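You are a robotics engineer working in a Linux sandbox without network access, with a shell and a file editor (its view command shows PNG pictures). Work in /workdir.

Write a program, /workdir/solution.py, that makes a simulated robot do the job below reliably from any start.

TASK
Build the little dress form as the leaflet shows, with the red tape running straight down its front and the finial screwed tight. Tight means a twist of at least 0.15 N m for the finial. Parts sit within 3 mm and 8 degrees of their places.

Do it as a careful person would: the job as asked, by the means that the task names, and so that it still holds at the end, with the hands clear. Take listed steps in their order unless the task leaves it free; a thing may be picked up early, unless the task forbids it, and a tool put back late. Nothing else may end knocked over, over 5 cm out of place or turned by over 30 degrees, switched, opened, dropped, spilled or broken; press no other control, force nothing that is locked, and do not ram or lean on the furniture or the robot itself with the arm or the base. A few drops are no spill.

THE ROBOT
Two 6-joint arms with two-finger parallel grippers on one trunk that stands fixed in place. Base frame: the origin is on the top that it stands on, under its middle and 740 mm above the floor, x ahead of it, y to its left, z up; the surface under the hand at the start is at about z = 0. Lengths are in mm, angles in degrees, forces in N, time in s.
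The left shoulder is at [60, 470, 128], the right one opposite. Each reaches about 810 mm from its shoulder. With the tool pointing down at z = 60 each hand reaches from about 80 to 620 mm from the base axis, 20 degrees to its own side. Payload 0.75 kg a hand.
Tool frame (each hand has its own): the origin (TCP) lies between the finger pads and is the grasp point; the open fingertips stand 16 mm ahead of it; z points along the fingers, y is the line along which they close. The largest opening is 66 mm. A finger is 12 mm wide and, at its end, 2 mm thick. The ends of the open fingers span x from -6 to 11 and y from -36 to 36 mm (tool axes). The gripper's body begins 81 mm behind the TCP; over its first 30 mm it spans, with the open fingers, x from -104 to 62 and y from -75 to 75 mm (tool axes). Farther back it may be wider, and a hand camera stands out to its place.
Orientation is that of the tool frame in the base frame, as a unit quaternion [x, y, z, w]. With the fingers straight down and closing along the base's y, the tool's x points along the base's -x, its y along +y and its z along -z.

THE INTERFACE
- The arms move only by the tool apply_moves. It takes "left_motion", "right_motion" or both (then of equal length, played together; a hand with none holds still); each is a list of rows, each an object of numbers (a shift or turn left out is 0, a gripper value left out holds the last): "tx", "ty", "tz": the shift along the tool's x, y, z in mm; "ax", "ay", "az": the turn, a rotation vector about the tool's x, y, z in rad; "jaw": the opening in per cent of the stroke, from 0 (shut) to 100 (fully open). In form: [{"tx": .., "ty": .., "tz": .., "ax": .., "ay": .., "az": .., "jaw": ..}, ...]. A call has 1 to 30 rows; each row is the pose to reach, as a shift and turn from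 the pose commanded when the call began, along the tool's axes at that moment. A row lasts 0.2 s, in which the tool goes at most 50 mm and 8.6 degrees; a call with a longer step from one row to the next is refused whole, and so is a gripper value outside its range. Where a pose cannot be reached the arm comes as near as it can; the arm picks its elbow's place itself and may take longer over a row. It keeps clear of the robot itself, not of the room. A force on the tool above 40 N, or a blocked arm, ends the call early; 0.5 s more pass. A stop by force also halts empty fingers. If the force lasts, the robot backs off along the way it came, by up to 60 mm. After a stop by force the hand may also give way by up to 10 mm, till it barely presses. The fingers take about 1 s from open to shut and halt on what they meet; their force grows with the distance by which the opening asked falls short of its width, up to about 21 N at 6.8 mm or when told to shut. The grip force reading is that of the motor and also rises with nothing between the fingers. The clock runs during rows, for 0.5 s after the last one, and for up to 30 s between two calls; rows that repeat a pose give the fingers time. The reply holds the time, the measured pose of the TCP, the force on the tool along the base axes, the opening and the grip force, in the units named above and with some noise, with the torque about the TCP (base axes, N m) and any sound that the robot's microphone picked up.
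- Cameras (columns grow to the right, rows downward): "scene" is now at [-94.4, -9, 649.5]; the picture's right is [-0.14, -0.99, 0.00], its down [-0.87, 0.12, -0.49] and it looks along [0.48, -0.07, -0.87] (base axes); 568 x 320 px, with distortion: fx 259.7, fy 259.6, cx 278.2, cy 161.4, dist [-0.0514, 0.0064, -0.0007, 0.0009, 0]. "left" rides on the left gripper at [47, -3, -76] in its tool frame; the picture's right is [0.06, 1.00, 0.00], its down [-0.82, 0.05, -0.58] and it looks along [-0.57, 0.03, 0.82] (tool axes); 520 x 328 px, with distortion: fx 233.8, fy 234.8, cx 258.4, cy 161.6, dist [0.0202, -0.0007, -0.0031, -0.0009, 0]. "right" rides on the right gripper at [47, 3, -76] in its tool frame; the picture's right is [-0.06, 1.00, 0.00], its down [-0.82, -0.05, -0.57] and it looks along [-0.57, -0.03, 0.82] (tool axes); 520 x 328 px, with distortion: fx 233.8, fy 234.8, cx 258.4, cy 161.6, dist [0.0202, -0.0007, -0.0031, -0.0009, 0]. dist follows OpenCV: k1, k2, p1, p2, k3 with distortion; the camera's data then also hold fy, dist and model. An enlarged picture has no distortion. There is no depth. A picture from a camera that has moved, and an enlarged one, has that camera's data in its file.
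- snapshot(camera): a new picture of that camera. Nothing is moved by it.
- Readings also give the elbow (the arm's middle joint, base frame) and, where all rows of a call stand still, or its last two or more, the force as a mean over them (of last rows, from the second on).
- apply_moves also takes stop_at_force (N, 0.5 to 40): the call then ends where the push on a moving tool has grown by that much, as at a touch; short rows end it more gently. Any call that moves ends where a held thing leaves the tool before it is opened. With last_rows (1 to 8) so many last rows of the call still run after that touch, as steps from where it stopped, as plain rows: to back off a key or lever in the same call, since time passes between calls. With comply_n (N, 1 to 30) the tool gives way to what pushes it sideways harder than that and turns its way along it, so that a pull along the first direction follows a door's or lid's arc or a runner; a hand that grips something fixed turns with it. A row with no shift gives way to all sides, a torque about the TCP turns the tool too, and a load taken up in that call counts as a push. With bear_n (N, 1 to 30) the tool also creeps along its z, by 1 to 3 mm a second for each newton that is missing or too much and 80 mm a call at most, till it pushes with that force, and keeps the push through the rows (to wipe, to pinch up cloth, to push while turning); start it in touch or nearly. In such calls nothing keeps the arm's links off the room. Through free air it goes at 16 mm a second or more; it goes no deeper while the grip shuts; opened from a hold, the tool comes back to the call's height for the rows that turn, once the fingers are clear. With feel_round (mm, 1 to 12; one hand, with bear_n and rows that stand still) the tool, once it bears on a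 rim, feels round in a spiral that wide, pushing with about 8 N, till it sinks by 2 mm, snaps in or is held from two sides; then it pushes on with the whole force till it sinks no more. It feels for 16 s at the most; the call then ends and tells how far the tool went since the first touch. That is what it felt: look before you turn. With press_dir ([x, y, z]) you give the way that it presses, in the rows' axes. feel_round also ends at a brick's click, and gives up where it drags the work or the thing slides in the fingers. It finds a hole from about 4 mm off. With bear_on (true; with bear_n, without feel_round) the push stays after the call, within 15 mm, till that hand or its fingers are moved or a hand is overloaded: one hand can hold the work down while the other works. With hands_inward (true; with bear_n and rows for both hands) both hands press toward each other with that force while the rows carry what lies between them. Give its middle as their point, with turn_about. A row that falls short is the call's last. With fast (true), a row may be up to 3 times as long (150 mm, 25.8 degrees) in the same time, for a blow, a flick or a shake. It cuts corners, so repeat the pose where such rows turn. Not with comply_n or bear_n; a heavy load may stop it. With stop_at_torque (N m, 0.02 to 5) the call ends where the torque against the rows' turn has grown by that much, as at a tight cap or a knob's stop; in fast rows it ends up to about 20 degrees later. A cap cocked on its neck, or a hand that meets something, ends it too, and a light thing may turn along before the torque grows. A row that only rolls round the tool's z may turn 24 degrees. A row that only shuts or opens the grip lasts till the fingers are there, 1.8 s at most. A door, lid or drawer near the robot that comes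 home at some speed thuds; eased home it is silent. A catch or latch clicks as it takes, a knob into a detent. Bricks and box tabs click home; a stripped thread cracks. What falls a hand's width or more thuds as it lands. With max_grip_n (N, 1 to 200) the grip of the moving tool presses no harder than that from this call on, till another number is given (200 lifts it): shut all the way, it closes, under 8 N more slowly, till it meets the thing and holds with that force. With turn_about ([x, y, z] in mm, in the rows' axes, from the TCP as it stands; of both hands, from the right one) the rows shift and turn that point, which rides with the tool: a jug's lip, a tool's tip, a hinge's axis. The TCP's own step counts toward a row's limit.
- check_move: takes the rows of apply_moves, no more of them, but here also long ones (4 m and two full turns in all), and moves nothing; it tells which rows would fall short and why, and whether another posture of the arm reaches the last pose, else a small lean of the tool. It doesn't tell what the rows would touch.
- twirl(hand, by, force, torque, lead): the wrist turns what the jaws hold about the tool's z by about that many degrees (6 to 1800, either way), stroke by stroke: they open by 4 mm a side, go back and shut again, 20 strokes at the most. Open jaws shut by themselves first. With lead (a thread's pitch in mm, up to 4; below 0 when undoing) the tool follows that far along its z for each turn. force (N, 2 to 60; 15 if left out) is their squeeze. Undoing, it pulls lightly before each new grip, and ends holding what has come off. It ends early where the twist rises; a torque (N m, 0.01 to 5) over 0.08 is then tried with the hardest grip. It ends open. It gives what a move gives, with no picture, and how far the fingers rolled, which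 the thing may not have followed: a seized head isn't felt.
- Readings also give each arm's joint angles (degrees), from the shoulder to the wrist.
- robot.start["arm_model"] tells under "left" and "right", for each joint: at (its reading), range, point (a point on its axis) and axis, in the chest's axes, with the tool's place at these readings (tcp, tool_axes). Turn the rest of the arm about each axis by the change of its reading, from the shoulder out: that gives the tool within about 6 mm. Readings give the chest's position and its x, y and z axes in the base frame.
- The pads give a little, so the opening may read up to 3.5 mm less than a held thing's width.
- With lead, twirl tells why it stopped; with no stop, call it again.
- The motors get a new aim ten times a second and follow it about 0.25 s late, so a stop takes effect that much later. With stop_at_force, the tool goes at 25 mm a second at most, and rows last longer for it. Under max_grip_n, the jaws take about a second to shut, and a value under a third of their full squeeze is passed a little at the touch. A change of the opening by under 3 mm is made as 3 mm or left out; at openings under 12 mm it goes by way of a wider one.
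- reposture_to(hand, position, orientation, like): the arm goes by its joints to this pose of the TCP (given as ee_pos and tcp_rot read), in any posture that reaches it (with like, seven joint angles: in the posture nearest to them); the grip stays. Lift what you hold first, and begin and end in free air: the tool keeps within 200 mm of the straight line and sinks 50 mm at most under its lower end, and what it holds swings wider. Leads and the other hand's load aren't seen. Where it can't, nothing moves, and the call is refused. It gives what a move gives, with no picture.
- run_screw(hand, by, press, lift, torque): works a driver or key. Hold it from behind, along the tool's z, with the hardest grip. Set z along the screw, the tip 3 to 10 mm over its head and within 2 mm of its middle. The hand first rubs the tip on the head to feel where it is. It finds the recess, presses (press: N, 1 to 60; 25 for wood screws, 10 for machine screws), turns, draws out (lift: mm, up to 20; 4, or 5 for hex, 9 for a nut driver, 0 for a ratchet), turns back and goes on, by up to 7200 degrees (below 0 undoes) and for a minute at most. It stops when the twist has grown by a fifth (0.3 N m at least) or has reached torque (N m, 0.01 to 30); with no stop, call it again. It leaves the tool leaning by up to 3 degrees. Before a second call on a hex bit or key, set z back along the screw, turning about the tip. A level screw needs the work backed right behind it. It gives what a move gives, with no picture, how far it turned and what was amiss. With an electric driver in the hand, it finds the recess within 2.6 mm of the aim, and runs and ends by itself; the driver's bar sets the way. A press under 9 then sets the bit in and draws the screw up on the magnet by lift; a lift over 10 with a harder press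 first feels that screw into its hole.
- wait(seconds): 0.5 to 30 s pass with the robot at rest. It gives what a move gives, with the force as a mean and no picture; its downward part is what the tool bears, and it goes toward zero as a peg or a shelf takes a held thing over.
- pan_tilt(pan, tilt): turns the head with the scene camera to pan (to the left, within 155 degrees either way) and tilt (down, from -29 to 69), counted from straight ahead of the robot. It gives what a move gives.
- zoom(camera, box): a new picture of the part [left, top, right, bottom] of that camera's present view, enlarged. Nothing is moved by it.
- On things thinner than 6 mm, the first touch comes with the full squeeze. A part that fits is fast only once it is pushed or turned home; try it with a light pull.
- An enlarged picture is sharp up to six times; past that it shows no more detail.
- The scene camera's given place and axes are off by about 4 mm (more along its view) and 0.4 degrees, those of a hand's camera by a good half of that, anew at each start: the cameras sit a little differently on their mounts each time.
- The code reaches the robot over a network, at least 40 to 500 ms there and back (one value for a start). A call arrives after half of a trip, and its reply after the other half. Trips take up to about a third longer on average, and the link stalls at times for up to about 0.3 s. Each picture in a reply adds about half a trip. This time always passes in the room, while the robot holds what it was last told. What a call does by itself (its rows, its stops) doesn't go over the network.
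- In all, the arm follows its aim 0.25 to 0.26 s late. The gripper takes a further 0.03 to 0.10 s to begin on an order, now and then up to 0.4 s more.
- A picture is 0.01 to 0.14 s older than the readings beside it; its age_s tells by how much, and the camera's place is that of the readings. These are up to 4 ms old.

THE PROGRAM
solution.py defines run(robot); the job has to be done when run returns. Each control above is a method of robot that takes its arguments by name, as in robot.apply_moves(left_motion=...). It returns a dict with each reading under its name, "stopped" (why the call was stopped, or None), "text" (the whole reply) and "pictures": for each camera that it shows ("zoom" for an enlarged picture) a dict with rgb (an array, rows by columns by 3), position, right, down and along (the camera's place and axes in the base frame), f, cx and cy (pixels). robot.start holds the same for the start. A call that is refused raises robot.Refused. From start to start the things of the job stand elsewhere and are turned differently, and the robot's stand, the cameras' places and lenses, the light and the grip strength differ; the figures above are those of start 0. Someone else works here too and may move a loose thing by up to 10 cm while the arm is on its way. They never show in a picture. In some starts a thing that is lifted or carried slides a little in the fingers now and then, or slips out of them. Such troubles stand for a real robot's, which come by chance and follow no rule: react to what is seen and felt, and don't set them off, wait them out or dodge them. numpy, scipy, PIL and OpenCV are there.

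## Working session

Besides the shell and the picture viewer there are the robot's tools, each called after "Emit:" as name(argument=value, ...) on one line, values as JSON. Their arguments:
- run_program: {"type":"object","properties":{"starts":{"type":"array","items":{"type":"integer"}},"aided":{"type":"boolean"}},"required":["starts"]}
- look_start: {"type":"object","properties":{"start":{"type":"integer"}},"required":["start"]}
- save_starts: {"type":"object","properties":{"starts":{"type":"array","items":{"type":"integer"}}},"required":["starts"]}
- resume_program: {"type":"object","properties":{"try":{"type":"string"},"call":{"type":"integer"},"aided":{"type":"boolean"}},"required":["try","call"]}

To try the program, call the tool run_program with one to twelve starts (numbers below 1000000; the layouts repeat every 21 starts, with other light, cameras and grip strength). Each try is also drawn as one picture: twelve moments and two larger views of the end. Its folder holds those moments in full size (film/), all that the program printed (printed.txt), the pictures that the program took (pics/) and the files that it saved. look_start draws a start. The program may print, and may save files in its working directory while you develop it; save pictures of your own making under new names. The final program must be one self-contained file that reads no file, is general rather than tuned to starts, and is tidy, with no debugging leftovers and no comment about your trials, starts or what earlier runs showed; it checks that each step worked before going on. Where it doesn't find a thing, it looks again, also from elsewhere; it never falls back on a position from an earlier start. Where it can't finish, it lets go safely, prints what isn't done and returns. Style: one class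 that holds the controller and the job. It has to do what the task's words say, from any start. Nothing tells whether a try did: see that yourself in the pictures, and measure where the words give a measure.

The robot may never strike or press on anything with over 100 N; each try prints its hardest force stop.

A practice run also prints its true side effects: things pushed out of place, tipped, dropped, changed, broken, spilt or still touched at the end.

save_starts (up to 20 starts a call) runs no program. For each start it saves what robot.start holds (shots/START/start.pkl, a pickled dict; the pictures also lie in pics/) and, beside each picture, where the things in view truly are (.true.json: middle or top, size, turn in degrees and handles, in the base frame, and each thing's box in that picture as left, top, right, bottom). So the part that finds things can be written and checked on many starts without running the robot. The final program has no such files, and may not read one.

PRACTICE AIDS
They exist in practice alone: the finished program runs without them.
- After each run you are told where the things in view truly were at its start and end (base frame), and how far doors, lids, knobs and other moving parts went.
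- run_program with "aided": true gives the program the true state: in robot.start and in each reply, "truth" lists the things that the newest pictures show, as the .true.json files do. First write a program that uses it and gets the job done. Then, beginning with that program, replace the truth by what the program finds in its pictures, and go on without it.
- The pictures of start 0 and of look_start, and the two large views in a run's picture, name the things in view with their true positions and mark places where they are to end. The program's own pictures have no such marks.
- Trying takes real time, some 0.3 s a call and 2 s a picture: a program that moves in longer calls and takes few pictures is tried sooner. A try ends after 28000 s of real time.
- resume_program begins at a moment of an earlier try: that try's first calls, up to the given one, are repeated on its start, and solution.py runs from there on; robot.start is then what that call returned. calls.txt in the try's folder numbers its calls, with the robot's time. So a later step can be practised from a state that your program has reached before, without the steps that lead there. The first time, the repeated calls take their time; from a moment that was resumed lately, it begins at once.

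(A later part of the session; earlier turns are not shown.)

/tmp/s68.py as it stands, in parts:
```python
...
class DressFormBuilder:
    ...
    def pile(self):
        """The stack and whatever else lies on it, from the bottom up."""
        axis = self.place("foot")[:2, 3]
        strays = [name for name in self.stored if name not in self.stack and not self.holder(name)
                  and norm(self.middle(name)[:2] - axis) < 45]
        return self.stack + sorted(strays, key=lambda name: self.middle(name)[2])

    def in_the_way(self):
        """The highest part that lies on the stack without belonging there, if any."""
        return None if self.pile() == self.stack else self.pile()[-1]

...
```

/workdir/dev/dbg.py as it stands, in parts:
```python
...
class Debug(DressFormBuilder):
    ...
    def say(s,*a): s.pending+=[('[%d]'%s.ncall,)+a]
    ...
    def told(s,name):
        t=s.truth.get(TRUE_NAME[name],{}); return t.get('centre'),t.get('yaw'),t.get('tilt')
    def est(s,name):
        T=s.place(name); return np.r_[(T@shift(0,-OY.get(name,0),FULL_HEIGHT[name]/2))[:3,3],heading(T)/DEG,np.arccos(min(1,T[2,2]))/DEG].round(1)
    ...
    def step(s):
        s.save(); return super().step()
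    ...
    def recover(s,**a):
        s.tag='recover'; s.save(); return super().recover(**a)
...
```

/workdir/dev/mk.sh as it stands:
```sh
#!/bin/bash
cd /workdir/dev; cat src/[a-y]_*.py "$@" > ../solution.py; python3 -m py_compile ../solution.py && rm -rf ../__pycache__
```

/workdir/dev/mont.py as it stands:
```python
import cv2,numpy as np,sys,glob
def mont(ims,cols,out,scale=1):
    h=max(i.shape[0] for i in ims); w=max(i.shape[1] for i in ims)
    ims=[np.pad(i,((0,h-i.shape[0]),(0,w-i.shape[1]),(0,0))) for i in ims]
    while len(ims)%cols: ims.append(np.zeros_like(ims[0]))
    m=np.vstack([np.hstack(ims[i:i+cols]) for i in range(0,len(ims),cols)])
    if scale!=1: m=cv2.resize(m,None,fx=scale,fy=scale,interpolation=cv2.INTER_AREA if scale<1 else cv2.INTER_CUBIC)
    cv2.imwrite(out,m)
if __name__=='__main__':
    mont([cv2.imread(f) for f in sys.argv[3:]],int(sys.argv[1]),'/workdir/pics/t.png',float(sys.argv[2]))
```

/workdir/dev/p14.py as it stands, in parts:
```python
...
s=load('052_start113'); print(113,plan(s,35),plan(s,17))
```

```bash
cd /workdir/dev; python dev/calls.py 068 2>/dev/null | head -0; cat calls.py; cat > e26.py <<'E'
def work(s):
    for _ in range(4):
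        try:
            s.step()
        except Setback as e:
            s.recover(keep_load=False)
        s.say('STACK', s.stack, s.pile(), s.in_the_way(), s.front)
        for n in s.stored: s.say('  ', n, s.est(n), s.told(n))
E
./mk.sh dbg.py e26.py
```

```text
import sys,glob,re
ab={'apply_moves':'m','snapshot':'s','zoom':'z','check_move':'C','pan_tilt':'P','wait':'w'}
for d in sorted(glob.glob(f'/workdir/runs/{sys.argv[1]}_start*')):
    L=[l.split() for l in open(d+'/calls.txt') if l.strip()]
    segs=[]
    for l in L:
        if l[3]=='check_move' and not (segs and segs[-1][1].strip('C')==''): segs.append([l[0],''])
        if segs: segs[-1][1]+=ab.get(l[3],'?')
    print('==',d[-3:],len(segs),'picks; wrench rounds',len(re.findall(r'(?:wwm)+',segs[-1][1])))
    for c,s in segs[:-1]:
        if 'P' in s or 'zz' in s or len(s)>56 or 'szmsz' not in s: print('  ',c,s)
    print('   last',segs[-1][0],segs[-1][1][:60], 'zz' in segs[-1][1][:-3], 'P' in segs[-1][1])
```

Emit:
run_program(starts=[523], aided=true)

```text
start 523: the program ran to its end; ended at 322 s after 176 calls; force stops 0; side effects: none; picture: runs/069_start523/film.png
truly, at the start (base frame, mm): turned column middle [64.0, -281.0, 32.0], turned 46.0 degrees; hem plate middle [189.0, 237.0, 14.0], turned -26.0 degrees; hip section middle [37.0, -160.0, 30.0], turned 82.0 degrees; waist section middle [-152.0, 216.0, 26.0], turned 168.0 degrees; bust section middle [115.0, -88.0, 25.0], turned 95.0 degrees; shoulder section middle [204.0, 418.0, 33.0], turned 157.0 degrees; neck piece middle [232.0, 322.0, 9.0], turned -111.0 degrees; neck cap middle [310.0, -76.0, 5.0], turned 65.0 degrees; finial middle [184.0, -369.0, 15.0], turned 75.0 degrees; iron foot middle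 [120.0, 50.0, 17.0], turned 90.0 degrees
truly, at the end (base frame, mm): turned column middle [64.0, -281.0, 32.0], turned 46.0 degrees; hem plate middle [189.0, 237.0, 14.0], turned -26.0 degrees; hip section middle [37.0, -160.0, 30.0], turned 82.0 degrees; waist section middle [-152.0, 216.0, 26.0], turned 168.0 degrees; bust section middle [115.0, -88.0, 25.0], turned 95.0 degrees; shoulder section middle [204.0, 418.0, 33.0], turned 157.0 degrees; neck piece middle [232.0, 322.0, 9.0], turned -111.0 degrees; neck cap middle [310.0, -76.0, 5.0], turned 65.0 degrees; finial middle [184.0, -369.0, 15.0], turned 75.0 degrees
```

```bash
cd /workdir/runs/069_start523; grep -v '^   \[' log.txt | cut -c1-220 | head -120
```

```text
[12] adopt cap [312.4 -79.5   4.5  -0.    0. ] ([310.0, -76.0, 5.0], 65.0, 0)
[12] identify v4 [305. -76.] cap:0.83/1.0 finial:0.52/1.0 neck:0.19/1.0 column:0.16/1.0
[13] adopt neck [237.1 318.3   9.    0.    0. ] ([232.0, 322.0, 9.0], -111.0, 0)
[13] identify v5 [234. 318.] neck:0.81/1.0 finial:0.30/1.0
[14] adopt hem [193.7 232.8  13.5 153.8   0. ] ([189.0, 237.0, 14.0], -26.0, 0)
[14] identify v6 [189. 235.] hem:0.90/1.0 shoulder:0.18/1.0 bust:0.17/1.0 bust:0.16/1.0
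[15] adopt finial [ 185.2 -377.6   14.5   -0.     0. ] ([184.0, -369.0, 15.0], 75.0, 0)
[15] identify v7 [ 181. -367.] finial:0.85/1.0
[16] tape bust inferred 
[16] adopt bust [116.7 -93.6  24.5  94.5   0. ] ([115.0, -88.0, 25.0], 95.0, 0)
[16] identify v8 [116. -90.] bust:0.91/1.0 bust:0.70/1.0 waist:0.34/1.0 hip:0.31/1.0
[17] tape hip inferred 
[17] adopt hip [  39.9 -163.    29.5   81.3    0. ] ([37.0, -160.0, 30.0], 82.0, 0)
[17] identify v9 [  39. -162.] hip:0.92/1.0 hip:0.81/1.0 shoulder:0.33/1.0 shoulder:0.28/1.0
[18] tape waist inferred 
[18] adopt waist [-146.   213.8   25.5  167.5    0. ] ([-152.0, 216.0, 26.0], 168.0, 0)
[18] identify v10 [-150.  221.] waist:0.91/1.0 waist:0.60/1.0 shoulder:0.24/1.0 shoulder:0.20/1.0
[19] adopt column [  66.6 -284.8   31.5   46.2    0. ] ([64.0, -281.0, 32.0], 46.0, 0)
[19] identify v11 [  67. -286.] column:0.83/1.0 column:0.83/1.0 column:0.72/1.0 column:0.71/1.0
[20] identify v12 [341. 262.] shoulder:0.08/-0.6 shoulder:0.07/0.1 shoulder:0.07/-0.9 shoulder:0.07/0.0
[21] tape shoulder inferred FLIP
[21] adopt shoulder [211.3 416.9  33.  156.5   0.1] ([204.0, 418.0, 33.0], 157.0, 0)
[21] identify v13 [204. 413.] shoulder:0.77/1.0 shoulder:0.77/1.0 shoulder:0.45/-0.6 shoulder:0.41/-0.3
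[22] identify v14 [-123. -443.] 
[23] identify v15 [ 46. 546.] foot:0.14/1.0 foot:0.13/1.0 foot:0.13/1.0 foot:0.12/1.0
[24] identify v16 [  52. -505.] 
[25] identify v17 [  21. -431.] foot:0.24/1.0 foot:0.23/1.0 foot:0.21/1.0 foot:0.21/1.0
[26] identify v18 [   1. -459.] foot:0.22/1.0 foot:0.22/1.0 foot:0.21/1.0 foot:0.20/1.0
[27] identify v19 [   4. -507.] foot:0.11/1.0 foot:0.09/1.0 foot:0.08/1.0 foot:0.08/1.0
[28] identify v20 [ 68. 495.] foot:0.16/1.0 foot:0.13/1.0 foot:0.12/1.0 foot:0.12/1.0
[29] identify v21 [  28. -414.] foot:0.30/-0.6 foot:0.29/-0.9 foot:0.28/-0.7 foot:0.28/-0.8
[30] identify v22 [-128.  472.] 
[34] identify v25 [348. 399.] foot:0.03/1.0 foot:0.03/1.0 foot:0.03/1.0 foot:0.03/1.0
[35] identify v26 [ 46. 537.] foot:0.21/1.0 foot:0.19/1.0 foot:0.17/1.0 foot:0.15/1.0
[36] identify v27 [ 46. 538.] foot:0.18/1.0 foot:0.18/1.0 foot:0.16/1.0 foot:0.16/1.0
[37] identify v28 [ 46. 538.] foot:0.21/1.0 foot:0.17/1.0 foot:0.16/1.0 foot:0.14/1.0
[38] identify v29 [  36. -407.] foot:0.23/1.0 foot:0.21/1.0 foot:0.20/1.0 foot:0.19/1.0
[39] identify v30 [  41. -450.] foot:0.11/1.0 foot:0.11/1.0 foot:0.11/1.0 foot:0.10/1.0
[40] identify v31 [  52. -509.] 
[41] adopt foot [121.5  49.6  15.9  76.7 175. ] ([120.0, 50.0, 17.0], 90.0, 0)
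[41] identify v32 [127.  52.] foot:0.72/-1.0 foot:0.62/1.0 foot:0.61/-1.0 foot:0.61/-1.0
[67] SETBACK the left hand's camera does not make out the parts ['step', 'step', 'calibrate', 'calibrate']
[91] STACK ['foot'] ['foot'] None [ 1.   -0.02 -0.  ]
[91]    cap [314.8 -79.    4.5   0.4   0. ] ([310.0, -76.0, 5.0], 65.0, 0)
[91]    neck [236.9 319.7   9.    0.4   0. ] ([232.0, 322.0, 9.0], -111.0, 0)
[91]    hem [194.3 235.7  13.5 154.2   0.1] ([189.0, 237.0, 14.0], -26.0, 0)
[91]    finial [ 186.5 -372.5   14.5    0.2    0. ] ([184.0, -369.0, 15.0], 75.0, 0)
[91]    bust [118.2 -90.7  24.5  94.8   0.1] ([115.0, -88.0, 25.0], 95.0, 0)
[91]    hip [  40.  -162.7   29.5   81.6    0.1] ([37.0, -160.0, 30.0], 82.0, 0)
[91]    waist [-148.3  214.6   25.5  167.9    0. ] ([-152.0, 216.0, 26.0], 168.0, 0)
[91]    column [  67.1 -284.2   31.5   46.4    0.1] ([64.0, -281.0, 32.0], 46.0, 0)
[91]    shoulder [208.9 416.5  33.  156.9   0.2] ([204.0, 418.0, 33.0], 157.0, 0)
[91]    foot [117.2  48.5  12.1  75.2 176.8] ([120.0, 50.0, 17.0], 90.0, 0)
[120] grip column right 0.1 66 0 q [ 87. -24. 150.   2.  53.  44.]
[122] TRACK column right False  v74
[122] SETBACK the column is not where it was ['advance', 'pick', 'pick', 'keep_in_sight']
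[134] STACK ['foot'] ['foot'] None [ 1.   -0.02 -0.  ]
[134]    cap [313.8 -78.7   4.6   0.1   0. ] ([310.0, -76.0, 5.0], 65.0, 0)
[134]    neck [235.9 319.8   9.    0.5   0. ] ([232.0, 322.0, 9.0], -111.0, 0)
[134]    hem [193.8 235.1  13.5 154.    0.1] ([189.0, 237.0, 14.0], -26.0, 0)
[134]    finial [ 186.1 -372.7   14.5    0.2    0.1] ([184.0, -369.0, 15.0], 75.0, 0)
[134]    bust [117.8 -90.5  24.5  94.8   0.1] ([115.0, -88.0, 25.0], 95.0, 0)
[134]    hip [  39.6 -162.5   29.6   81.6    0.1] ([37.0, -160.0, 30.0], 82.0, 0)
[134]    waist [-148.9  215.2   25.5  167.9    0.1] ([-152.0, 216.0, 26.0], 168.0, 0)
[134]    shoulder [208.  416.8  33.  157.    0.2] ([204.0, 418.0, 33.0], 157.0, 0)
[134]    foot [118.9  48.8   6.6  75.  177.6] ([120.0, 50.0, 17.0], 90.0, 0)
[138] seek v86 
[140] adopt column [  66.4 -283.1   31.5   45.9    0. ] ([64.0, -281.0, 32.0], 46.0, 0)
[140] identify v88 [  70. -287.] column:0.84/1.0 column:0.83/1.0 column:0.71/1.0 column:0.68/1.0
[141] grip column right 0.2 66 0 q [  88.  -25.  150.    2.   54. -135.]
[144] TRACK column right False  v89
[144] SETBACK the column is not where it was ['advance', 'pick', 'pick', 'keep_in_sight']
[157] STACK ['foot'] ['foot'] None [ 1.   -0.02 -0.  ]
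[157]    cap [313.7 -78.2   4.6   0.1   0. ] ([310.0, -76.0, 5.0], 65.0, 0)
[157]    neck [235.8 320.2   9.    0.5   0. ] ([232.0, 322.0, 9.0], -111.0, 0)
[157]    hem [193.7 235.6  13.5 154.1   0.1] ([189.0, 237.0, 14.0], -26.0, 0)
[157]    finial [ 186.1 -372.3   14.5    0.2    0.1] ([184.0, -369.0, 15.0], 75.0, 0)
[157]    bust [117.7 -89.9  24.5  94.8   0.2] ([115.0, -88.0, 25.0], 95.0, 0)
[157]    hip [  39.5 -161.9   29.6   81.6    0.1] ([37.0, -160.0, 30.0], 82.0, 0)
[157]    waist [-149.2  215.8   25.5  167.9    0.1] ([-152.0, 216.0, 26.0], 168.0, 0)
[157]    shoulder [207.9 417.2  33.  157.    0.2] ([204.0, 418.0, 33.0], 157.0, 0)
[157]    foot [119.   49.1   5.7  74.7 177.8] ([120.0, 50.0, 17.0], 90.0, 0)
[161] adopt column [  45.9 -286.6   30.2  131.8  156.5] ([64.0, -281.0, 32.0], 46.0, 0)
[161] identify v100 [  50. -282.] column:0.72/-0.9 column:0.71/-0.9 column:0.70/-0.9 column:0.70/-0.9
[162] grip column right 11.9 66 120 q [124.   5. 140. -25.  71. 140.]
[165] TRACK column right False  v101
[165] SETBACK the column is not where it was ['advance', 'pick', 'pick', 'keep_in_sight']
[176] STACK ['foot'] ['foot'] None [ 1.   -0.02 -0.  ]
[176]    cap [313.8 -78.    4.6   0.1   0. ] ([310.0, -76.0, 5.0], 65.0, 0)
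[176]    neck [235.8 320.2   9.    0.5   0.1] ([232.0, 322.0, 9.0], -111.0, 0)
[176]    hem [193.7 235.7  13.5 154.1   0.1] ([189.0, 237.0, 14.0], -26.0, 0)
[176]    finial [ 186.2 -372.3   14.5    0.2    0.1] ([184.0, -369.0, 15.0], 75.0, 0)
[176]    bust [117.8 -89.7  24.5  94.8   0.2] ([115.0, -88.0, 25.0], 95.0, 0)
[176]    hip [  39.6 -161.7   29.6   81.6    0.2] ([37.0, -160.0, 30.0], 82.0, 0)
[176]    waist [-149.1  216.    25.5  167.9    0.1] ([-152.0, 216.0, 26.0], 168.0, 0)
[176]    shoulder [207.9 417.2  33.  157.    0.2] ([204.0, 418.0, 33.0], 157.0, 0)
[176]    foot [119.1  49.1   5.8  74.5 177.9] ([120.0, 50.0, 17.0], 90.0, 0)
[176] time 277
```

View /workdir/runs/069_start523/film.png

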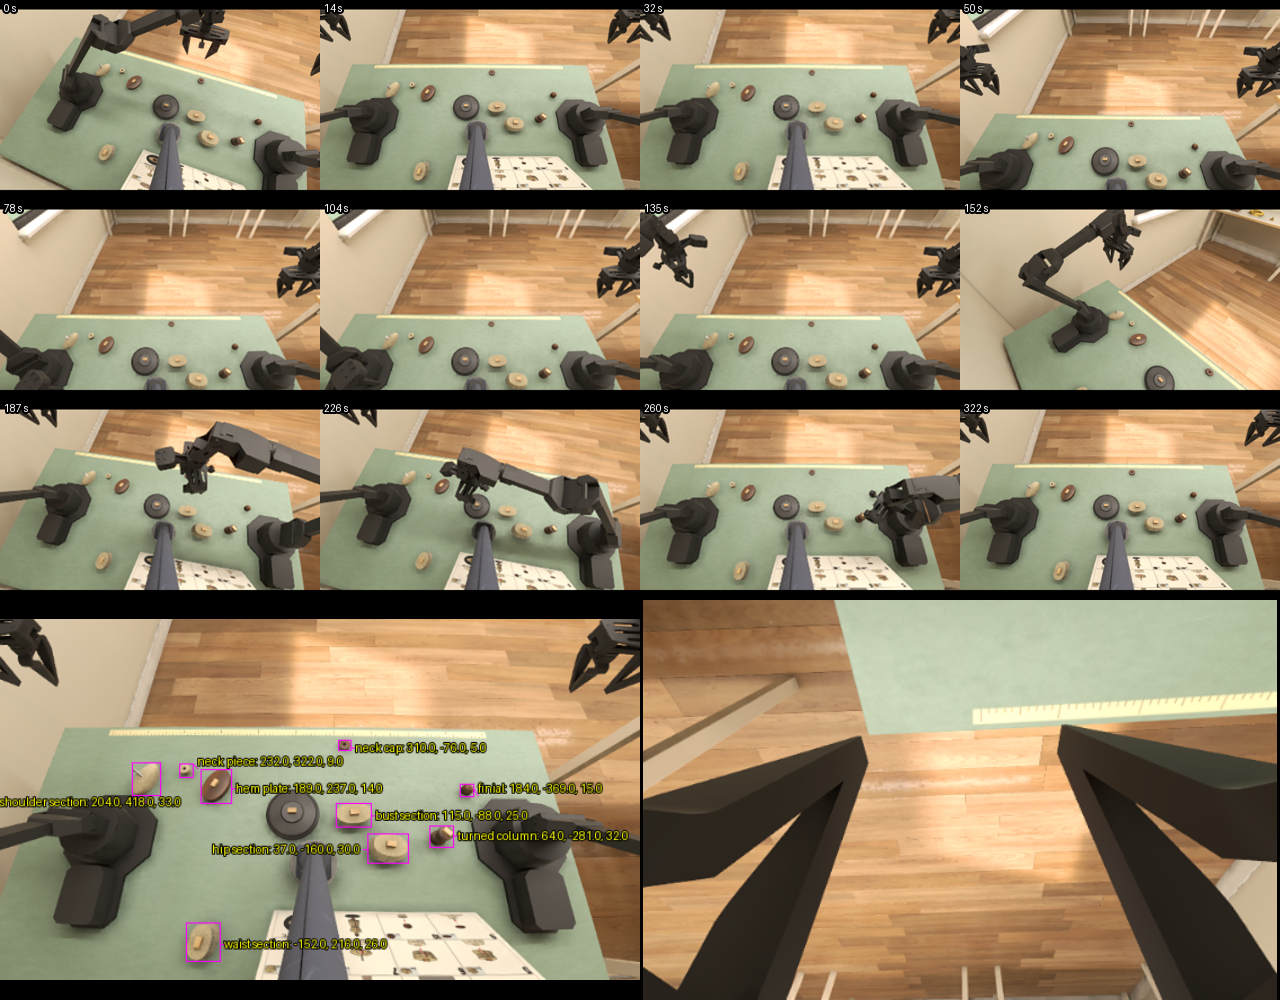

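```bash
cd /workdir/dev; cat src/c_vision.py
```

```text
def loft(profile, power):
    """Surface points and normals of a solid whose level sections are superellipses."""
    profile = np.array(profile, float)
    rings, cuts = profile[:, :4], profile[:, 4]
    sides = np.diff(rings, axis=0)
    lengths = np.concatenate([[99], np.hypot(sides[:, 0], sides[:, 1]), [99]])
    ways = np.vstack([[0, 1, 1, 0], sides / lengths[1:-1, None], [0, -1, -1, 0]])
    rows, slopes, creases = [], [], []
    for k, ring in enumerate(rings):
        cut = min(cuts[k], lengths[k] / 2, lengths[k + 1] / 2)
        before, after = ways[k], ways[k + 1]
        if k:
            rows += list(np.linspace(rows[-1], ring - cut * before, int(lengths[k] / 2.5) + 2)[1:-1])
            slopes += [before] * (len(rows) - len(slopes))
        if before[:2] @ after[:2] < np.cos(24 * DEG) and cuts[k] < 3:
            creases.append(len(rows) + 2)
        for t in np.linspace(0, 1, 5):
            rows.append(ring - cut * (1 - t) ** 2 * before + cut * t ** 2 * after)
            slopes.append((1 - t) * before + t * after)
    rows, slopes = np.array(rows), np.array(slopes)
    angle = np.linspace(0, 2 * np.pi, 96 if rings[:, 1].max() > 12 else 48, endpoint=False)
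    radius = (abs(np.cos(angle)) ** power + abs(np.sin(angle)) ** power) ** (-1 / power)
    u, v = radius * np.cos(angle), radius * np.sin(angle)
    du, dv = -np.sign(v) * abs(v) ** (power - 1), np.sign(u) * abs(u) ** (power - 1)

    def sweep(table):
        z, a, b, c = table.T[:, :, None]
        return np.stack([a * u, c + b * v, z + 0 * u], -1).reshape(-1, 3)

    points = sweep(rows)
    round_way = np.stack([rows[:, 1:2] * du, rows[:, 2:3] * dv, 0 * rows[:, :1] * u], -1).reshape(-1, 3)
    normals = np.cross(round_way, sweep(slopes))
    index = np.arange(len(points)).reshape(len(rows), -1)
    pairs = np.vstack([np.c_[index[:-1].ravel(), index[1:].ravel()],
                       np.c_[index[1:-1].ravel(), np.roll(index[1:-1], 1, 1).ravel()]])
    return Record(rows=rows, power=power, points=points, round_way=round_way, pairs=pairs,
                  normals=normals / norm(normals, axis=1, keepdims=True),
                  creases=index[creases].ravel(), low=points.min(0), high=points.max(0))


SOLIDS = {name: [loft(*profile) for profile in PROFILES[name]] for name in PARTS}
FINGER = loft(*FINGER_PROFILE)
BODY_HEIGHT = {name: PROFILES[name][0][0][-1][0] for name in PARTS}


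def inside(solid, points, margin):
    """Which points lie deeper in the solid than the margin."""
    z = points[..., 2]
    a, b, c = (np.interp(z, solid.rows[:, 0], solid.rows[:, i]) for i in (1, 2, 3))
    u = abs(points[..., 0]) / np.maximum(a - margin, 0.01)
    v = abs(points[..., 1] - c) / np.maximum(b - margin, 0.01)
    level = (z > solid.low[2] + 0.6 * margin) & (z < solid.high[2] - 0.6 * margin)
    return level & (u ** solid.power + v ** solid.power < 1)


def hidden_by(solid, T, points):
    """Which points, in the camera's frame, the solid at pose T hides."""
    local, eye = carry(inv(T), points), inv(T)[:3, 3]
    ray = (eye - local) / norm(eye - local, axis=1, keepdims=True) + 1e-9
    walls = np.stack([(solid.low - local) / ray, (solid.high - local) / ray])
    near, far = np.maximum(walls.min(0).max(1), 0.8), walls.max(0).min(1)
    hit = far > near
    if hit.any():
        depth = near[hit, None] + (far - near)[hit, None] * np.linspace(0, 1, 24) ** 1.5
        hit[hit] = inside(solid, local[hit, None] + depth[..., None] * ray[hit, None], 0.4).any(1)
    return hit


# ------------------------------------------------------------------ pictures
def view_of(picture):
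    """An undistorted picture with its lens."""
    rgb, f, centre = picture["rgb"], picture["f"], np.array([picture["cx"], picture["cy"]])
    if picture.get("dist") is not None:
        lens = np.array([[f, 0, centre[0]], [0, picture.get("fy", f), centre[1]], [0, 0, 1]])
        plain = np.array([[f, 0, centre[0]], [0, f, centre[1]], [0, 0, 1]])
        maps = cv2.initUndistortRectifyMap(lens, np.array(picture["dist"], float), None, plain,
                                           rgb.shape[1::-1], cv2.CV_32FC1)
        rgb = cv2.remap(rgb, *maps, cv2.INTER_CUBIC, borderMode=cv2.BORDER_REPLICATE)
    return Record(rgb=rgb, image=cv2.GaussianBlur(rgb.astype(np.float32), (0, 0), 0.8), f=f,
                  centre=centre, size=np.array(rgb.shape[1::-1]), edge_maps={},
                  solids=[], balls=np.zeros((0, 4)))


def camera_pose(picture):
    U, _, V = np.linalg.svd(np.c_[picture["right"], picture["down"], picture["along"]])
    return pose(U @ V, picture["position"])


def pixels(view, points):
    return view.centre + view.f * points[..., :2] / np.maximum(points[..., 2:], 1)


def sample(image, places):
    places = places.astype(np.float32)
    return cv2.remap(image, places[..., 0], places[..., 1], cv2.INTER_LINEAR,
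                     borderMode=cv2.BORDER_REPLICATE)


def tones(colours):
    """Brightness and two hues, on scales where equal steps make equally clear edges."""
    r, g, b = np.moveaxis(np.log(colours + 12), -1, 0)
    return np.stack([(r + g + b) / 3, 4 * (r - g), 2 * (b - g)], -1)


def visible(view, name, T, points):
    """Which points of a part at pose T the camera sees, away from where it meets other parts."""
    points = carry(T, points)
    at = pixels(view, points)
    seen = (points[:, 2] > 20) & (at > 4).all(1) & (at < view.size - 5).all(1)
    for solid in SOLIDS[name]:
        seen[seen] = ~hidden_by(solid, T, points[seen])
    for owner, solid, place in view.solids:
        if owner != name and seen.any():
            seen[seen] = ~(hidden_by(solid, place, points[seen])
                           | inside(solid, carry(inv(place), points[seen]), -2.0))
    ray = points / norm(points, axis=1, keepdims=True)
    along = np.clip(ray @ view.balls[:, :3].T, 0, norm(points, axis=1, keepdims=True))
    miss = norm(along[..., None] * ray[:, None] - view.balls[:, :3], axis=2)
    return seen & (miss > view.balls[:, 3]).all(1)


def blending(view, name, points):
    """Which points of a part, in the camera's frame, are seen against another part of its shade."""
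    behind = points * (1 + 120 / norm(points, axis=1, keepdims=True))
    return np.any([hidden_by(solid, place, behind) for owner, solid, place in view.solids
                   if owner not in (None, name) and (owner in DARK) == (name in DARK)], axis=0)


def outline(view, name, T, gap=4):
    """The visible silhouette and creases of a part at pose T in the camera's frame."""
    eye = inv(T)[:3, 3]
    rims, creases = [], []
    for solid in SOLIDS[name]:
        facing = ((eye - solid.points) * solid.normals).sum(1)
        i, j = solid.pairs[facing[solid.pairs].prod(1) < 0].T
        share = (facing[i] / (facing[i] - facing[j]))[:, None]
        both = np.c_[solid.points, solid.normals]
        rims.append(np.c_[both[i] * (1 - share) + both[j] * share, np.ones(len(i))])
        k = solid.creases[facing[solid.creases] > 0]
        across = np.cross(solid.round_way[k], eye - solid.points[k])
        creases.append(np.c_[solid.points[k], across, np.zeros(len(k))])
    edges = np.vstack(rims + creases)
    edges = edges[visible(view, name, T, edges[:, :3])]
    at = pixels(view, carry(T, edges[:, :3]))
    rim = edges[:, 6] > 0
    apart = rim | (norm(at[:, None] - at[rim], axis=2).min(1, initial=99) > 3)
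    keep = np.flatnonzero(apart)[np.unique((at[apart] // gap) @ [1, 4096], return_index=True)[1]]
    points, normals, at = edges[keep, :3], edges[keep, 3:6], at[keep]
    across = (normals @ T[:3, :3].T)[:, :2]
    length = norm(across, axis=1, keepdims=True) + 1e-9
    scale = view.f / carry(T, points)[:, 2]
    slope = normals * scale[:, None] / length
    return Record(points=points, at=at, across=across / length, rim=rim[keep], scale=scale,
                  jacobian=np.c_[slope, np.cross(points, slope)])


def find_edges(view, edges, reach):
    """For each outline point, the offset and strength of the best edge across it."""
    steps = np.arange(-np.ceil(reach) - 2, np.ceil(reach) + 3)
    line = edges.at[:, None] + steps[:, None] * edges.across[:, None]
    along = (edges.across[:, ::-1] * [1, -1])[:, None]
    colours = sum(sample(view.image, line + k * along) for k in (-1.5, 0, 1.5)) / 3
    shades = tones(colours)
    strength = norm(shades[:, 3:-1] - shades[:, 1:-3], axis=2)
    rise = norm(colours[:, 2:] - colours[:, :-2], axis=2)
    peak = (rise[:, 1:-1] >= rise[:, :-2]) & (rise[:, 1:-1] >= rise[:, 2:])
    score = peak * np.sqrt(np.minimum(strength, 0.6)) * np.exp(-0.75 * (steps[2:-2] / reach) ** 2)
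    row, best = np.arange(len(score)), score.argmax(1)
    a, b, c = (rise[row, best + k] for k in range(3))
    offset = steps[2:-2][best] + np.clip(0.5 * (a - c) / np.minimum(a - 2 * b + c, -1e-3), -0.5, 0.5)
    return offset, strength[row, best] * peak[row, best]


def edge_map(view, blur):
    """Edge strength in eight directions."""
    if blur not in view.edge_maps:
        shades = tones(cv2.GaussianBlur(view.image, (0, 0), blur))
        gx, gy = (cv2.Sobel(shades, -1, *order) * blur / 3 for order in ((1, 0), (0, 1)))
        steep = [norm(gx * np.cos(a) + gy * np.sin(a), axis=2) for a in np.arange(8) * np.pi / 8]
        view.edge_maps[blur] = np.clip(np.array(steep) - np.roll(steep, 4, axis=0), 0, 0.3)
    return view.edge_maps[blur]


def search(view, edges, T, doubt):
    """The pose within the doubt about T that lays the outline best on the picture's edges."""
    random = np.random.default_rng(0)
    root = np.linalg.cholesky(doubt + 1e-12 * np.eye(6))
    some = slice(None, None, max(1, len(edges.points) // 70))
    points = edges.points[some]
    way = np.round(np.arctan2(*edges.across[some].T[::-1]) * 8 / np.pi).astype(int) % 8
    best = np.zeros((1, 6))
    for count, width, blur, keep in ((2500, 1.4, 3.5, 25), (60, 0.3, 2, 6), (100, 0.12, 1.2, 1)):
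        draws = np.repeat(best, count, axis=0)
        draws[1:] += width * random.standard_normal(draws[1:].shape)
        steps = draws @ root.T
        moved = points + steps[:, None, :3] + np.cross(steps[:, None, 3:], points)
        at = np.clip(np.round(pixels(view, carry(T, moved))).astype(int), 0, view.size - 1)
        score = edge_map(view, blur)[way, at[..., 1], at[..., 0]].mean(1)
        best = draws[np.argsort(-score * np.exp(-0.006 * (draws ** 2).sum(1)))[:keep]]
    return T @ nudge(root @ best[0])


def fit_part(view, name, expected, doubt):
    """Fits a part's outline. Gives its pose, that pose's covariance and the share of edges found."""
    T, edges = expected, outline(view, name, expected)
    if len(edges.points) < 20:
        return None
    if ((edges.jacobian @ doubt) * edges.jacobian).sum(1).mean() > 2.0 ** 2:
        T = search(view, edges, T, doubt)
    prior = np.zeros((7, 7))
    prior[:6, :6] = inv(doubt + spread(0.3, 0.3, 0.3, 0.3))
    prior[6, 6] = 0.15 ** -2
    for reach in (5, 3.5, 2.5, 2.5):
        edges = outline(view, name, T)
        if len(edges.points) < 20:
            return None
        offset, strength = find_edges(view, edges, reach)
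        # The seventh unknown is a swelling of the silhouette; neighbouring points err together.
        J = np.c_[edges.jacobian, edges.scale * edges.rim]
        noise = np.square(np.where(edges.rim, 0.15, 0.4) * edges.scale) + 0.25 ** 2
        trust = np.clip((strength - 0.04) / 0.12, 0, 1) * min(0.3, 25 / len(J)) / noise
        step, drawn = np.zeros(7), np.append(between(expected, T), 0)
        for share in (1, 0.7, 0.5, 0.4):
            weight = trust / (1 + ((offset - J @ step) / (reach * share)) ** 2) ** 2
            information = J.T @ (weight[:, None] * J)
            step = np.linalg.solve(information + prior, J.T @ (weight * offset) - prior @ drawn)
        T = T @ nudge(step[:6])
    found = (abs(offset - J @ step) < np.maximum(1.0, 0.4 * edges.scale)) & (strength > 0.06)
    # The pictures' own verdict, with the pull of the expected pose taken out again.
    loose = prior.copy()
    loose[:6, :6] = inv(spread(20, 20, 20, 20))
    covariance = inv(information + loose)
    free = covariance @ (J.T @ (weight * offset) - information @ step)
    clear = edges.rim & ~blending(view, name, carry(T, edges.points))
    return Record(pose=T, measured=T @ nudge(free[:6]), covariance=covariance[:6, :6], edges=edges,
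                  share=np.average(found, weights=np.where(clear, 1, 0.3)), count=int(found.sum()))


# ------------------------------------------------------------------ finding things by their colour
def materials(view):
    """Masks of what each pixel shows, judged against the green of the table."""
    r, g, b = np.moveaxis(np.log(view.image + 4), -1, 0)
    shades = np.stack([g, r - g, b - g], -1)
    greenness = shades[..., 1] + 0.5 * shades[..., 2]
    lit = (view.image[..., 1] > 50) & (shades[..., 1] < np.percentile(shades[..., 1], 40))
    table = lit & (greenness <= np.percentile(greenness[lit], 60)) if lit.any() else ~lit
    light, red, blue = np.moveaxis(shades - np.median(shades[table], axis=0), -1, 0)
    warm = (red > 0.115) & (red - 1.2 * blue > 0.14)
    other = ~warm & ((red > 0.115) | (red + blue > 0.14))
    return Record(light=light, red=red, warm=warm, iron=other & (light < -0.35), table=~warm & ~other)


def silhouette(view, solids, T, shrink=1):
    mask = np.zeros(view.size[::-1] // shrink, np.uint8)
    for solid in solids:
        rings = solid.points.reshape(len(solid.rows), -1, 3)[:, ::3]
        rings = np.concatenate([rings[:-1:3], rings[-1:]])
        at = np.clip(((pixels(view, carry(T, rings)) + 0.5) / shrink - 0.5) * 8, -3e4, 3e4).astype(np.int32)
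        for k in range(len(at) - 1):
            cv2.fillConvexPoly(mask, cv2.convexHull(at[k:k + 2].reshape(-1, 2)), 1, shift=3)
    return mask


def grown(mask, by):
    by = 2 * int(round(by)) + 1
    return cv2.dilate(mask.astype(np.uint8), cv2.getStructuringElement(cv2.MORPH_ELLIPSE, (by, by))) > 0


def on_level(view, camera, at, height):
    """Where the rays through pixels meet a level."""
    flat = (np.array(at, float) - view.centre) / view.f
    ray = np.concatenate([flat, np.ones_like(flat[..., :1])], -1) @ camera[:3, :3].T
    return camera[:3, 3] + ray * (height - camera[2, 3]) / np.minimum(ray[..., 2:], -1e-3)


def middle_of(name):
    return np.array([0, 0, BODY_HEIGHT[name] / 2])


def lowest(name, T):
    return min(carry(T, solid.points)[:, 2].min() for solid in SOLIDS[name])


def directions(count):
    """Unit vectors spread evenly over the sphere."""
    k = np.arange(count) + 0.5
    z = 2 * k / count - 1
    return np.c_[np.sqrt(1 - z * z) * np.cos(2.39996 * k), np.sqrt(1 - z * z) * np.sin(2.39996 * k), z]


def laid(name, down):
    """A part on the table with this direction of it downward and its middle over the origin."""
    T = turn(1, np.pi - np.arccos(down[2])) @ turn(2, -np.arctan2(down[1], down[0])) @ shift(*-middle_of(name))
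    return shift(z=-lowest(name, T)) @ T


def resting_poses(name):
    """The ways in which a part can lie on the table by itself, upright first."""
    level, a, b, _ = SOLIDS[name][0].rows.T
    balance = (0, 0, np.average(level, weights=a * b * np.gradient(level)))
    points = np.vstack([solid.points[::2] for solid in SOLIDS[name]]) - balance
    downs = directions(1500)
    heights = (downs @ points.T).max(1)
    found = [np.array([0, 0, -1.0])]
    for i in np.argsort(heights):
        if heights[i] <= heights[downs @ downs[i] > np.cos(12 * DEG)].min():
            alike = [np.arccos(np.clip(down @ downs[i], -1, 1)) for down in found]
            if name in ROUND:
                alike = [abs(np.arccos(down[2]) - np.arccos(downs[i, 2])) for down in found]
            if min(alike) > 25 * DEG and (downs[i, 2] < 0.99 or name in TENONED[1:]):
                found.append(downs[i])
    return [laid(name, down) for down in found]


def leaning_poses(name):
    """The ways in which a part can lie when something props it up."""
    downs = directions(9 if name in ROUND else 40)
    return [laid(name, down) for down in downs if down[2] < 0.1 or name not in REVERSIBLE]


def perched_poses(name):
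    """The ways in which a part can lie on the tenon or rod, seen from its seat: level or tipped."""
    tips = [pose()] + [turn(2, way) @ shift(aside, 0, -2) @ turn(1, tilt * DEG) @ turn(2, -way)
                       for way in np.arange(8) * 45 * DEG for aside, tilt in ((0, 15), (18, 25), (5, 50))]
    return [shift(z=ENTRY[name]) @ tip @ turn(2, angle * DEG)
            for tip in tips for angle in range(0, 1 if name in ROUND else 180, 30)]


RESTING = {name: resting_poses(name) for name in PARTS[1:]} | {"foot": [pose()]}


def match_part(view, camera, stuff, name, poses, known):
    """The poses, each shifted to where its silhouette covers the part's colour best, as (score, pose), best first."""
    shrink, size = 3, tuple(view.size // 3)
    own = (stuff.warm | stuff.iron if name == "foot" else stuff.warm) & ~known
    own, hidden = (cv2.resize(mask[:size[1] * 3, :size[0] * 3].astype(np.float32), size,
                              interpolation=cv2.INTER_AREA) for mask in (own, known))
    scale = view.f / norm(poses[0][:3, 3] - camera[:3, 3]) / shrink
    slack = int(14 * scale) + 1
    covered, own = (np.pad(mask, slack) for mask in (own + 0.6 * hidden, own))
    found = []
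    for T in poses:
        middle = carry(T, middle_of(name))
        at = pixels(view, carry(inv(camera), middle))
        inner = silhouette(view, SOLIDS[name], inv(camera) @ T, shrink)
        band = grown(inner, 6 * scale) & (inner == 0)
        overlap = cv2.matchTemplate(covered, inner.astype(np.float32), cv2.TM_CCORR)
        overlap /= inner.sum() + 1 + cv2.matchTemplate(own, band.astype(np.float32), cv2.TM_CCORR)
        _, score, _, best = cv2.minMaxLoc(overlap)
        moved = on_level(view, camera, [at, at + shrink * (np.array(best) - slack)], middle[2])
        found.append((score, shift(*moved[1] - moved[0]) @ T))
    return sorted(found, key=lambda entry: -entry[0])


def right_side_up(view, stuff, T, light):
    """Whether the hem plate, whose outline is alike from both sides, shows its pale tenon where pose T would."""
    toward = inv(T)[2, 3] / norm(T[:3, 3])
    at = pixels(view, carry(T, np.array([[0, 0, (BODY_HEIGHT["hem"] + 8) * (toward > 0)]])))
    return abs(toward) < 0.4 or (sample(stuff.light, at[None]).item() > light + 0.3) == (toward > 0)


def likeness(view, stuff, name, fit, known):
    """How well a fitted part agrees with the picture in edges, area and shade: 0 to 1."""
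    whole = silhouette(view, SOLIDS[name], fit.pose) > 0
    own = stuff.warm | stuff.iron if name == "foot" else stuff.warm
    inner, band = whole & ~known, grown(whole, 6 * fit.edges.scale.mean()) & ~whole & ~known
    if inner.sum() <= 0.12 * whole.sum():
        return 0.0
    overlap = (own & inner).sum() / (inner.sum() + (own & band).sum())
    around = grown(inner, 20 * fit.edges.scale.mean()) & stuff.table
    light, ground = np.median(stuff.light[inner]), np.median(stuff.light[around]) if around.any() else 0
    shade = light < ground - 0.2 if name in DARK else light > ground - 0.35
    shade &= name != "hem" or right_side_up(view, stuff, fit.pose, light)
    return overlap * fit.share * (1 if shade else 0.5)


def best_fit(view, camera, stuff, name, starts, known):
    """Fits a part from each pose with its doubt, and gives the likeliest outcome.

    Upright poses are preferred. A fit that tips far from where it began is mistrusted, as a flat
    part has the same outline when it is tipped to the other side of the line of sight.
    """
    best = Record(score=0.0, name=name, pose=None, view=view)
    for T, doubt in starts:
        fit = fit_part(view, name, inv(camera) @ T, doubt)
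        if fit is None:
            continue
        tipped = norm((camera @ fit.pose - T)[2, :3])
        score = likeness(view, stuff, name, fit, known) - 0.03 * (T[2, 2] < 0.99) - 0.4 * max(tipped - 20 * DEG, 0)
        if score > best.score:
            best.score, best.pose = score, camera @ fit.pose
    return best


def fit_on_table(view, camera, stuff, name, point, rests, known):
    """The best fit of a part that lies in one of these ways near a point."""
    matches, at = [], pixels(view, carry(inv(camera), point))
    for rest in rests:
        upright = rest[2, 2] > 0.999
        spot = shift(*on_level(view, camera, at, carry(rest, middle_of(name))[2])[:2])
        turns = np.arange(24 if not upright else 12 if name in TAPED + ("hem",) else 1) * 15 * DEG
        best = match_part(view, camera, stuff, name, [spot @ turn(2, a) @ rest for a in turns], known)
        if not upright:
            matches += [(score, T, spread(2, 2, 7, 7)) for score, T in best[:16 if name in ROUND else 4]]
            continue
        turns = range(0, 180, 30) if name in PARTS[:2] else (0, 180) if name in TAPED else (0,)
        matches += [(best[0][0], best[0][1] @ turn(2, a * DEG), spread(2, 2, 0.5, 0.1 if name in ROUND else 10))
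                    for a in turns]
    matches = sorted(matches, key=lambda match: -match[0])[:(32 if name in ROUND else 11) + len(rests)]
    return best_fit(view, camera, stuff, name, [(T, doubt) for score, T, doubt in matches if score > 0.55], known)


def fit_on_seat(view, camera, stuff, name, seat, known):
    """The best fit of a part that sits on its seat or lies over it."""
    starts = [(seat @ turn(2, angle) @ shift(z=share * ENTRY[name]), spread(1.5, 1.5, 2.5, 2.5))
              for angle in (0, np.pi)[:1 + (name in TAPED)] for share in (0, 0.5, 1)]
    matches = match_part(view, camera, stuff, name, [seat @ T for T in perched_poses(name)], known)
    starts += [(T, spread(2, 3, 8, 8)) for score, T in matches[:40] if score > 0.62]
    return best_fit(view, camera, stuff, name, starts, known)


def tape_sides(view, stuff, name, T):
    """The share of red along the middle of a section's front and of its back; None where unseen."""
    rows = SOLIDS[name][0].rows
    rows = rows[(rows[:, 0] > 3) & (rows[:, 0] < BODY_HEIGHT[name] - 3)]
    scale = view.f / T[2, 3]
    red = cv2.dilate(stuff.red, np.ones((int(2 * scale) * 2 + 1,) * 2))
    shares = []
    for side in (-1, 1):
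        line = np.c_[0 * rows[:, 0], rows[:, 3] + side * rows[:, 2], rows[:, 0]]
        normal = np.gradient(line, axis=0) @ [[0, 0, 0], [0, 0, -side], [0, side, 0]]
        eye = inv(T)[:3, 3] - line
        facing = (normal * eye).sum(1) > 0.2 * norm(normal, axis=1) * norm(eye, axis=1)
        line = line[facing & visible(view, name, T, line)]
        at = pixels(view, carry(T, line))
        clear = len(line) > 4 and norm(at[0] - at[-1]) > 8 and 4 * scale * abs(np.cos(np.arctan2(*eye[0, :2]))) > 2.5
        shares.append(np.mean(sample(red, at[None]) > 0.5) if clear else None)
    return shares


def blobs(view, camera, stuff, known):
    """Places on the table with a patch of a part's colour, the compact and free-standing ones first.

    A patch that cannot be one part is searched for darker patches.
    """
    found, left = [], stuff.warm & ~known
    for brightest, width in ((np.inf, 1), (0.2, 3), (-0.25, 3)):
        mask = np.uint8(left & (stuff.light < brightest))
        mask = cv2.morphologyEx(mask, cv2.MORPH_OPEN, np.ones((width, width)))
        count, labels, stats, centres = cv2.connectedComponentsWithStats(mask)
        for k in range(1, count):
            point = on_level(view, camera, centres[k], 18)
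            pixel = norm(point - camera[:3, 3]) / view.f
            area, length = stats[k, cv2.CC_STAT_AREA] * pixel ** 2, norm(stats[k, 2:4]) * pixel
            if 90 * width < area < 16000 and -200 < point[0] < 600 and abs(point[1]) < 600:
                ring = grown(labels == k, 4) & ~grown(labels == k, 1)
                if stuff.table[ring].mean() > 0.25 or (stuff.iron | known)[ring].mean() > 0.8:
                    free = stuff.table[ring].mean() + stuff.iron[ring].mean() / 2
                    found.append((free * min(5 * area / length ** 2, 1), point))
                    left = left & ((labels != k) | (length > 150))
    return [point for _, point in sorted(found, key=lambda entry: -entry[0])]


def find_leaflet(view, camera, stuff):
    """The pose of the leaflet's lower edge, with the print facing -y, or None.

    Unlike an edge of the table, it has paper all over, and table on its sides as well as before it.
    """
    def shows(mask, points):
        points = np.einsum("nij,pj->npi", spin(2, tries[:, 2]), points) + tries[:, None] * [1, 1, 0]
        at = np.clip(np.round(pixels(view, carry(inv(camera), points))).astype(int) + 1, 0, view.size + 1)
        return np.pad(cv2.GaussianBlur(mask.astype(np.float32), (0, 0), 1.0), 1)[at[..., 1], at[..., 0]]

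    def on_sheet(across, rises):
        return np.array([(x, rise * np.sin(LEAFLET_LEAN), rise * np.cos(LEAFLET_LEAN))
                         for x in across for rise in rises])

    half, rises, random = LEAFLET_WIDTH / 2, (12, 28, 44, 60), np.random.default_rng(0)
    across, ends = np.linspace(20 - half, half - 20, 14), np.array([-1, 1])
    paper = ((stuff.light > 0.05) & ~stuff.table).astype(np.uint8)
    rim = np.argwhere(grown(stuff.table, 3) & (cv2.morphologyEx(paper, cv2.MORPH_OPEN, np.ones((3, 3))) > 0))
    places = on_level(view, camera, rim[::7, ::-1], 0)
    tries = np.array([(x, y, a) for x, y, _ in places[abs(places).max(1) < 650] for a in np.arange(90) * 4 * DEG])
    if not len(tries):
        return None
    for gap, keep in ((14, 60), (9, 20), (7, 1)):
        lower = shows(paper, on_sheet(across, [gap])) * shows(stuff.table, on_sheet(across, [0]) - (0, gap, 0))
        sides = shows(paper, on_sheet(ends * (half - gap), rises))
        sides *= shows(stuff.table, on_sheet(ends * (half + gap), rises))
        score = lower.mean(1) * (0.1 + 0.9 * sides.mean(1))
        tries = tries[np.argsort(-score)[:keep]]
        if keep > 1:
            tries = random.normal(np.repeat(tries, 100, axis=0), gap * np.array([0.4, 0.4, 0.1 * DEG]))
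    covered = shows(paper, on_sheet(across, range(10, 120, 12))).mean()
    return shift(*tries[0, :2]) @ turn(2, tries[0, 2]) if score.max() > 0.45 and covered > 0.5 else None
```

```bash
cd /workdir/runs/069_start523; python /workdir/dev/mont.py 2 0.6 v003.jpg v032.jpg v074.jpg v089.jpg v100.jpg v101.jpg; grep '^   \[' log.txt | sed -n '30,105p' | cut -c1-170
```

```text
   [38] v 29 scene  
   [39] v 30 scene  
   [40] v 31 scene  
   [41] v 32 scene  foot:0.72/93/0
   [43] v 33 left cal foot:1.00/97/17 hip:0.45/15/inf bust:0.35/18/inf waist:0.29/19/inf column:0.28/7/inf cap:1.00/41/17
   [45] v 34 left cal foot:0.39/28/inf shoulder:0.21/13/inf hem:0.85/48/37 hip:0.51/21/inf
   [47] v 35 left cal foot:0.39/30/inf shoulder:0.24/11/inf hem:0.92/57/37 hip:0.37/13/inf
   [49] v 36 left cal foot:0.26/24/inf shoulder:0.20/14/inf hem:0.94/59/39 bust:0.55/15/inf
   [51] v 37 left cal foot:0.37/26/inf shoulder:0.71/51/59 hem:0.89/57/35 hip:0.37/10/inf
   [53] v 38 left cal shoulder:0.82/32/42 hem:0.83/58/43 waist:0.88/81/52 neck:0.80/18/40
   [55] v 39 left cal foot:0.40/31/inf shoulder:0.22/7/inf hem:0.94/58/36
   [57] v 40 left cal foot:0.72/62/68 hem:0.86/55/39
   [59] v 41 left cal foot:0.83/51/42 shoulder:0.19/12/inf hem:0.23/12/inf neck:0.56/13/inf
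   [61] v 42 left cal foot:0.37/27/inf shoulder:0.48/29/inf hem:0.91/50/36 hip:0.35/14/inf bust:0.24/5/inf
   [63] v 43 left cal foot:1.00/30/21 shoulder:0.85/33/34 hem:0.85/61/54 waist:0.84/45/40
   [67] v 44 left cal foot:1.00/83/11 waist:0.22/8/inf
   [71] v 45 scene recover cap:0.84/62/9
   [72] v 46 scene recover neck:0.92/79/4
   [73] v 47 scene recover hem:0.91/170/2
   [74] v 48 scene recover finial:0.88/83/1
   [75] v 49 scene recover bust:0.89/177/1
   [76] v 50 scene recover hip:0.89/211/2
   [78] v 51 scene recover 
   [79] v 52 scene recover foot:0.70/93/4
   [80] v 53 scene recover waist:0.89/175/2
   [82] v 54 scene recover 
   [83] v 55 scene recover foot:0.85/101/17
   [84] v 56 scene recover column:0.88/186/3
   [86] v 57 scene recover 
   [87] v 58 scene recover shoulder:0.94/125/4
   [89] v 59 scene recover 
   [90] v 60 scene recover foot:0.66/91/4
   [91] v 61 scene recover foot:0.72/95/12
   [94] v 62 left cal foot:0.91/51/24 hem:0.97/72/21 neck:0.88/35/52
   [96] v 63 left cal foot:0.99/78/5 hip:0.32/21/inf bust:0.79/53/108 column:0.32/15/inf
   [98] v 64 left cal foot:0.99/45/3 shoulder:0.73/16/28 hem:0.76/44/18 neck:0.81/36/4
   [100] v 65 left cal foot:0.76/75/39 hip:0.31/14/inf bust:0.28/20/inf column:0.30/9/inf
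   [102] v 66 left cal foot:0.84/95/5 hip:0.39/9/inf bust:0.28/18/inf column:0.33/10/inf
   [105] v 67 right cal foot:1.00/82/9 shoulder:0.89/34/14 hem:0.96/57/110
   [107] v 68 right cal foot:0.77/25/10 hip:0.24/27/inf bust:0.29/30/inf
   [110] v 69 right cal foot:0.92/85/15 hip:0.35/14/inf bust:0.47/36/inf column:0.37/18/inf
   [112] v 70 right cal foot:0.75/46/16 shoulder:0.92/23/0 hem:0.46/19/inf hip:0.12/20/inf bust:0.30/28/inf waist:0.43/11/inf cap:0.28/11/inf
   [114] v 71 right cal foot:1.00/98/14 hem:0.14/21/inf hip:0.29/16/inf bust:0.16/26/inf waist:0.49/17/inf
   [117] v 72 right cal foot:1.00/46/1 hip:0.76/76/73 bust:0.82/74/45
   [119] v 73 right cal foot:1.00/80/2 hem:1.00/93/71 neck:0.86/27/11
   [122] v 74 right column column:0.34/34/inf column:0.82/96/36
   [126] v 75 scene recover cap:0.87/69/3
   [127] v 76 scene recover neck:0.90/80/4
   [128] v 77 scene recover hem:0.90/166/4
   [129] v 78 scene recover finial:0.90/83/5
   [130] v 79 scene recover bust:0.86/167/1
   [131] v 80 scene recover hip:0.94/213/5
   [132] v 81 scene recover waist:0.94/199/6
   [133] v 82 scene recover shoulder:0.85/129/4
   [134] v 83 scene recover foot:0.80/96/11
   [136] v 84 scene recover 
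   [137] v 85 scene recover foot:0.83/101/13
   [138] v 86 scene recover 
   [139] v 87 scene recover 
   [140] v 88 scene recover column:0.86/180/0
   [144] v 89 right column column:0.79/79/49 column:0.93/94/31
   [149] v 90 scene recover cap:0.88/69/2
   [150] v 91 scene recover neck:0.91/83/1
   [151] v 92 scene recover hem:0.92/168/3
   [152] v 93 scene recover finial:0.89/83/1
   [153] v 94 scene recover bust:0.87/168/2
   [154] v 95 scene recover hip:0.93/211/3
   [155] v 96 scene recover waist:0.92/204/2
   [156] v 97 scene recover shoulder:0.85/131/2
   [157] v 98 scene recover foot:0.83/101/13
   [160] v 99 right recover 
   [161] v 100 right recover column:0.82/65/2
   [165] v 101 right column column:0.15/20/inf column:0.44/68/inf
   [168] v 102 scene recover cap:0.87/65/3
   [169] v 103 scene recover neck:0.91/84/0
   [170] v 104 scene recover hem:0.91/162/3
```

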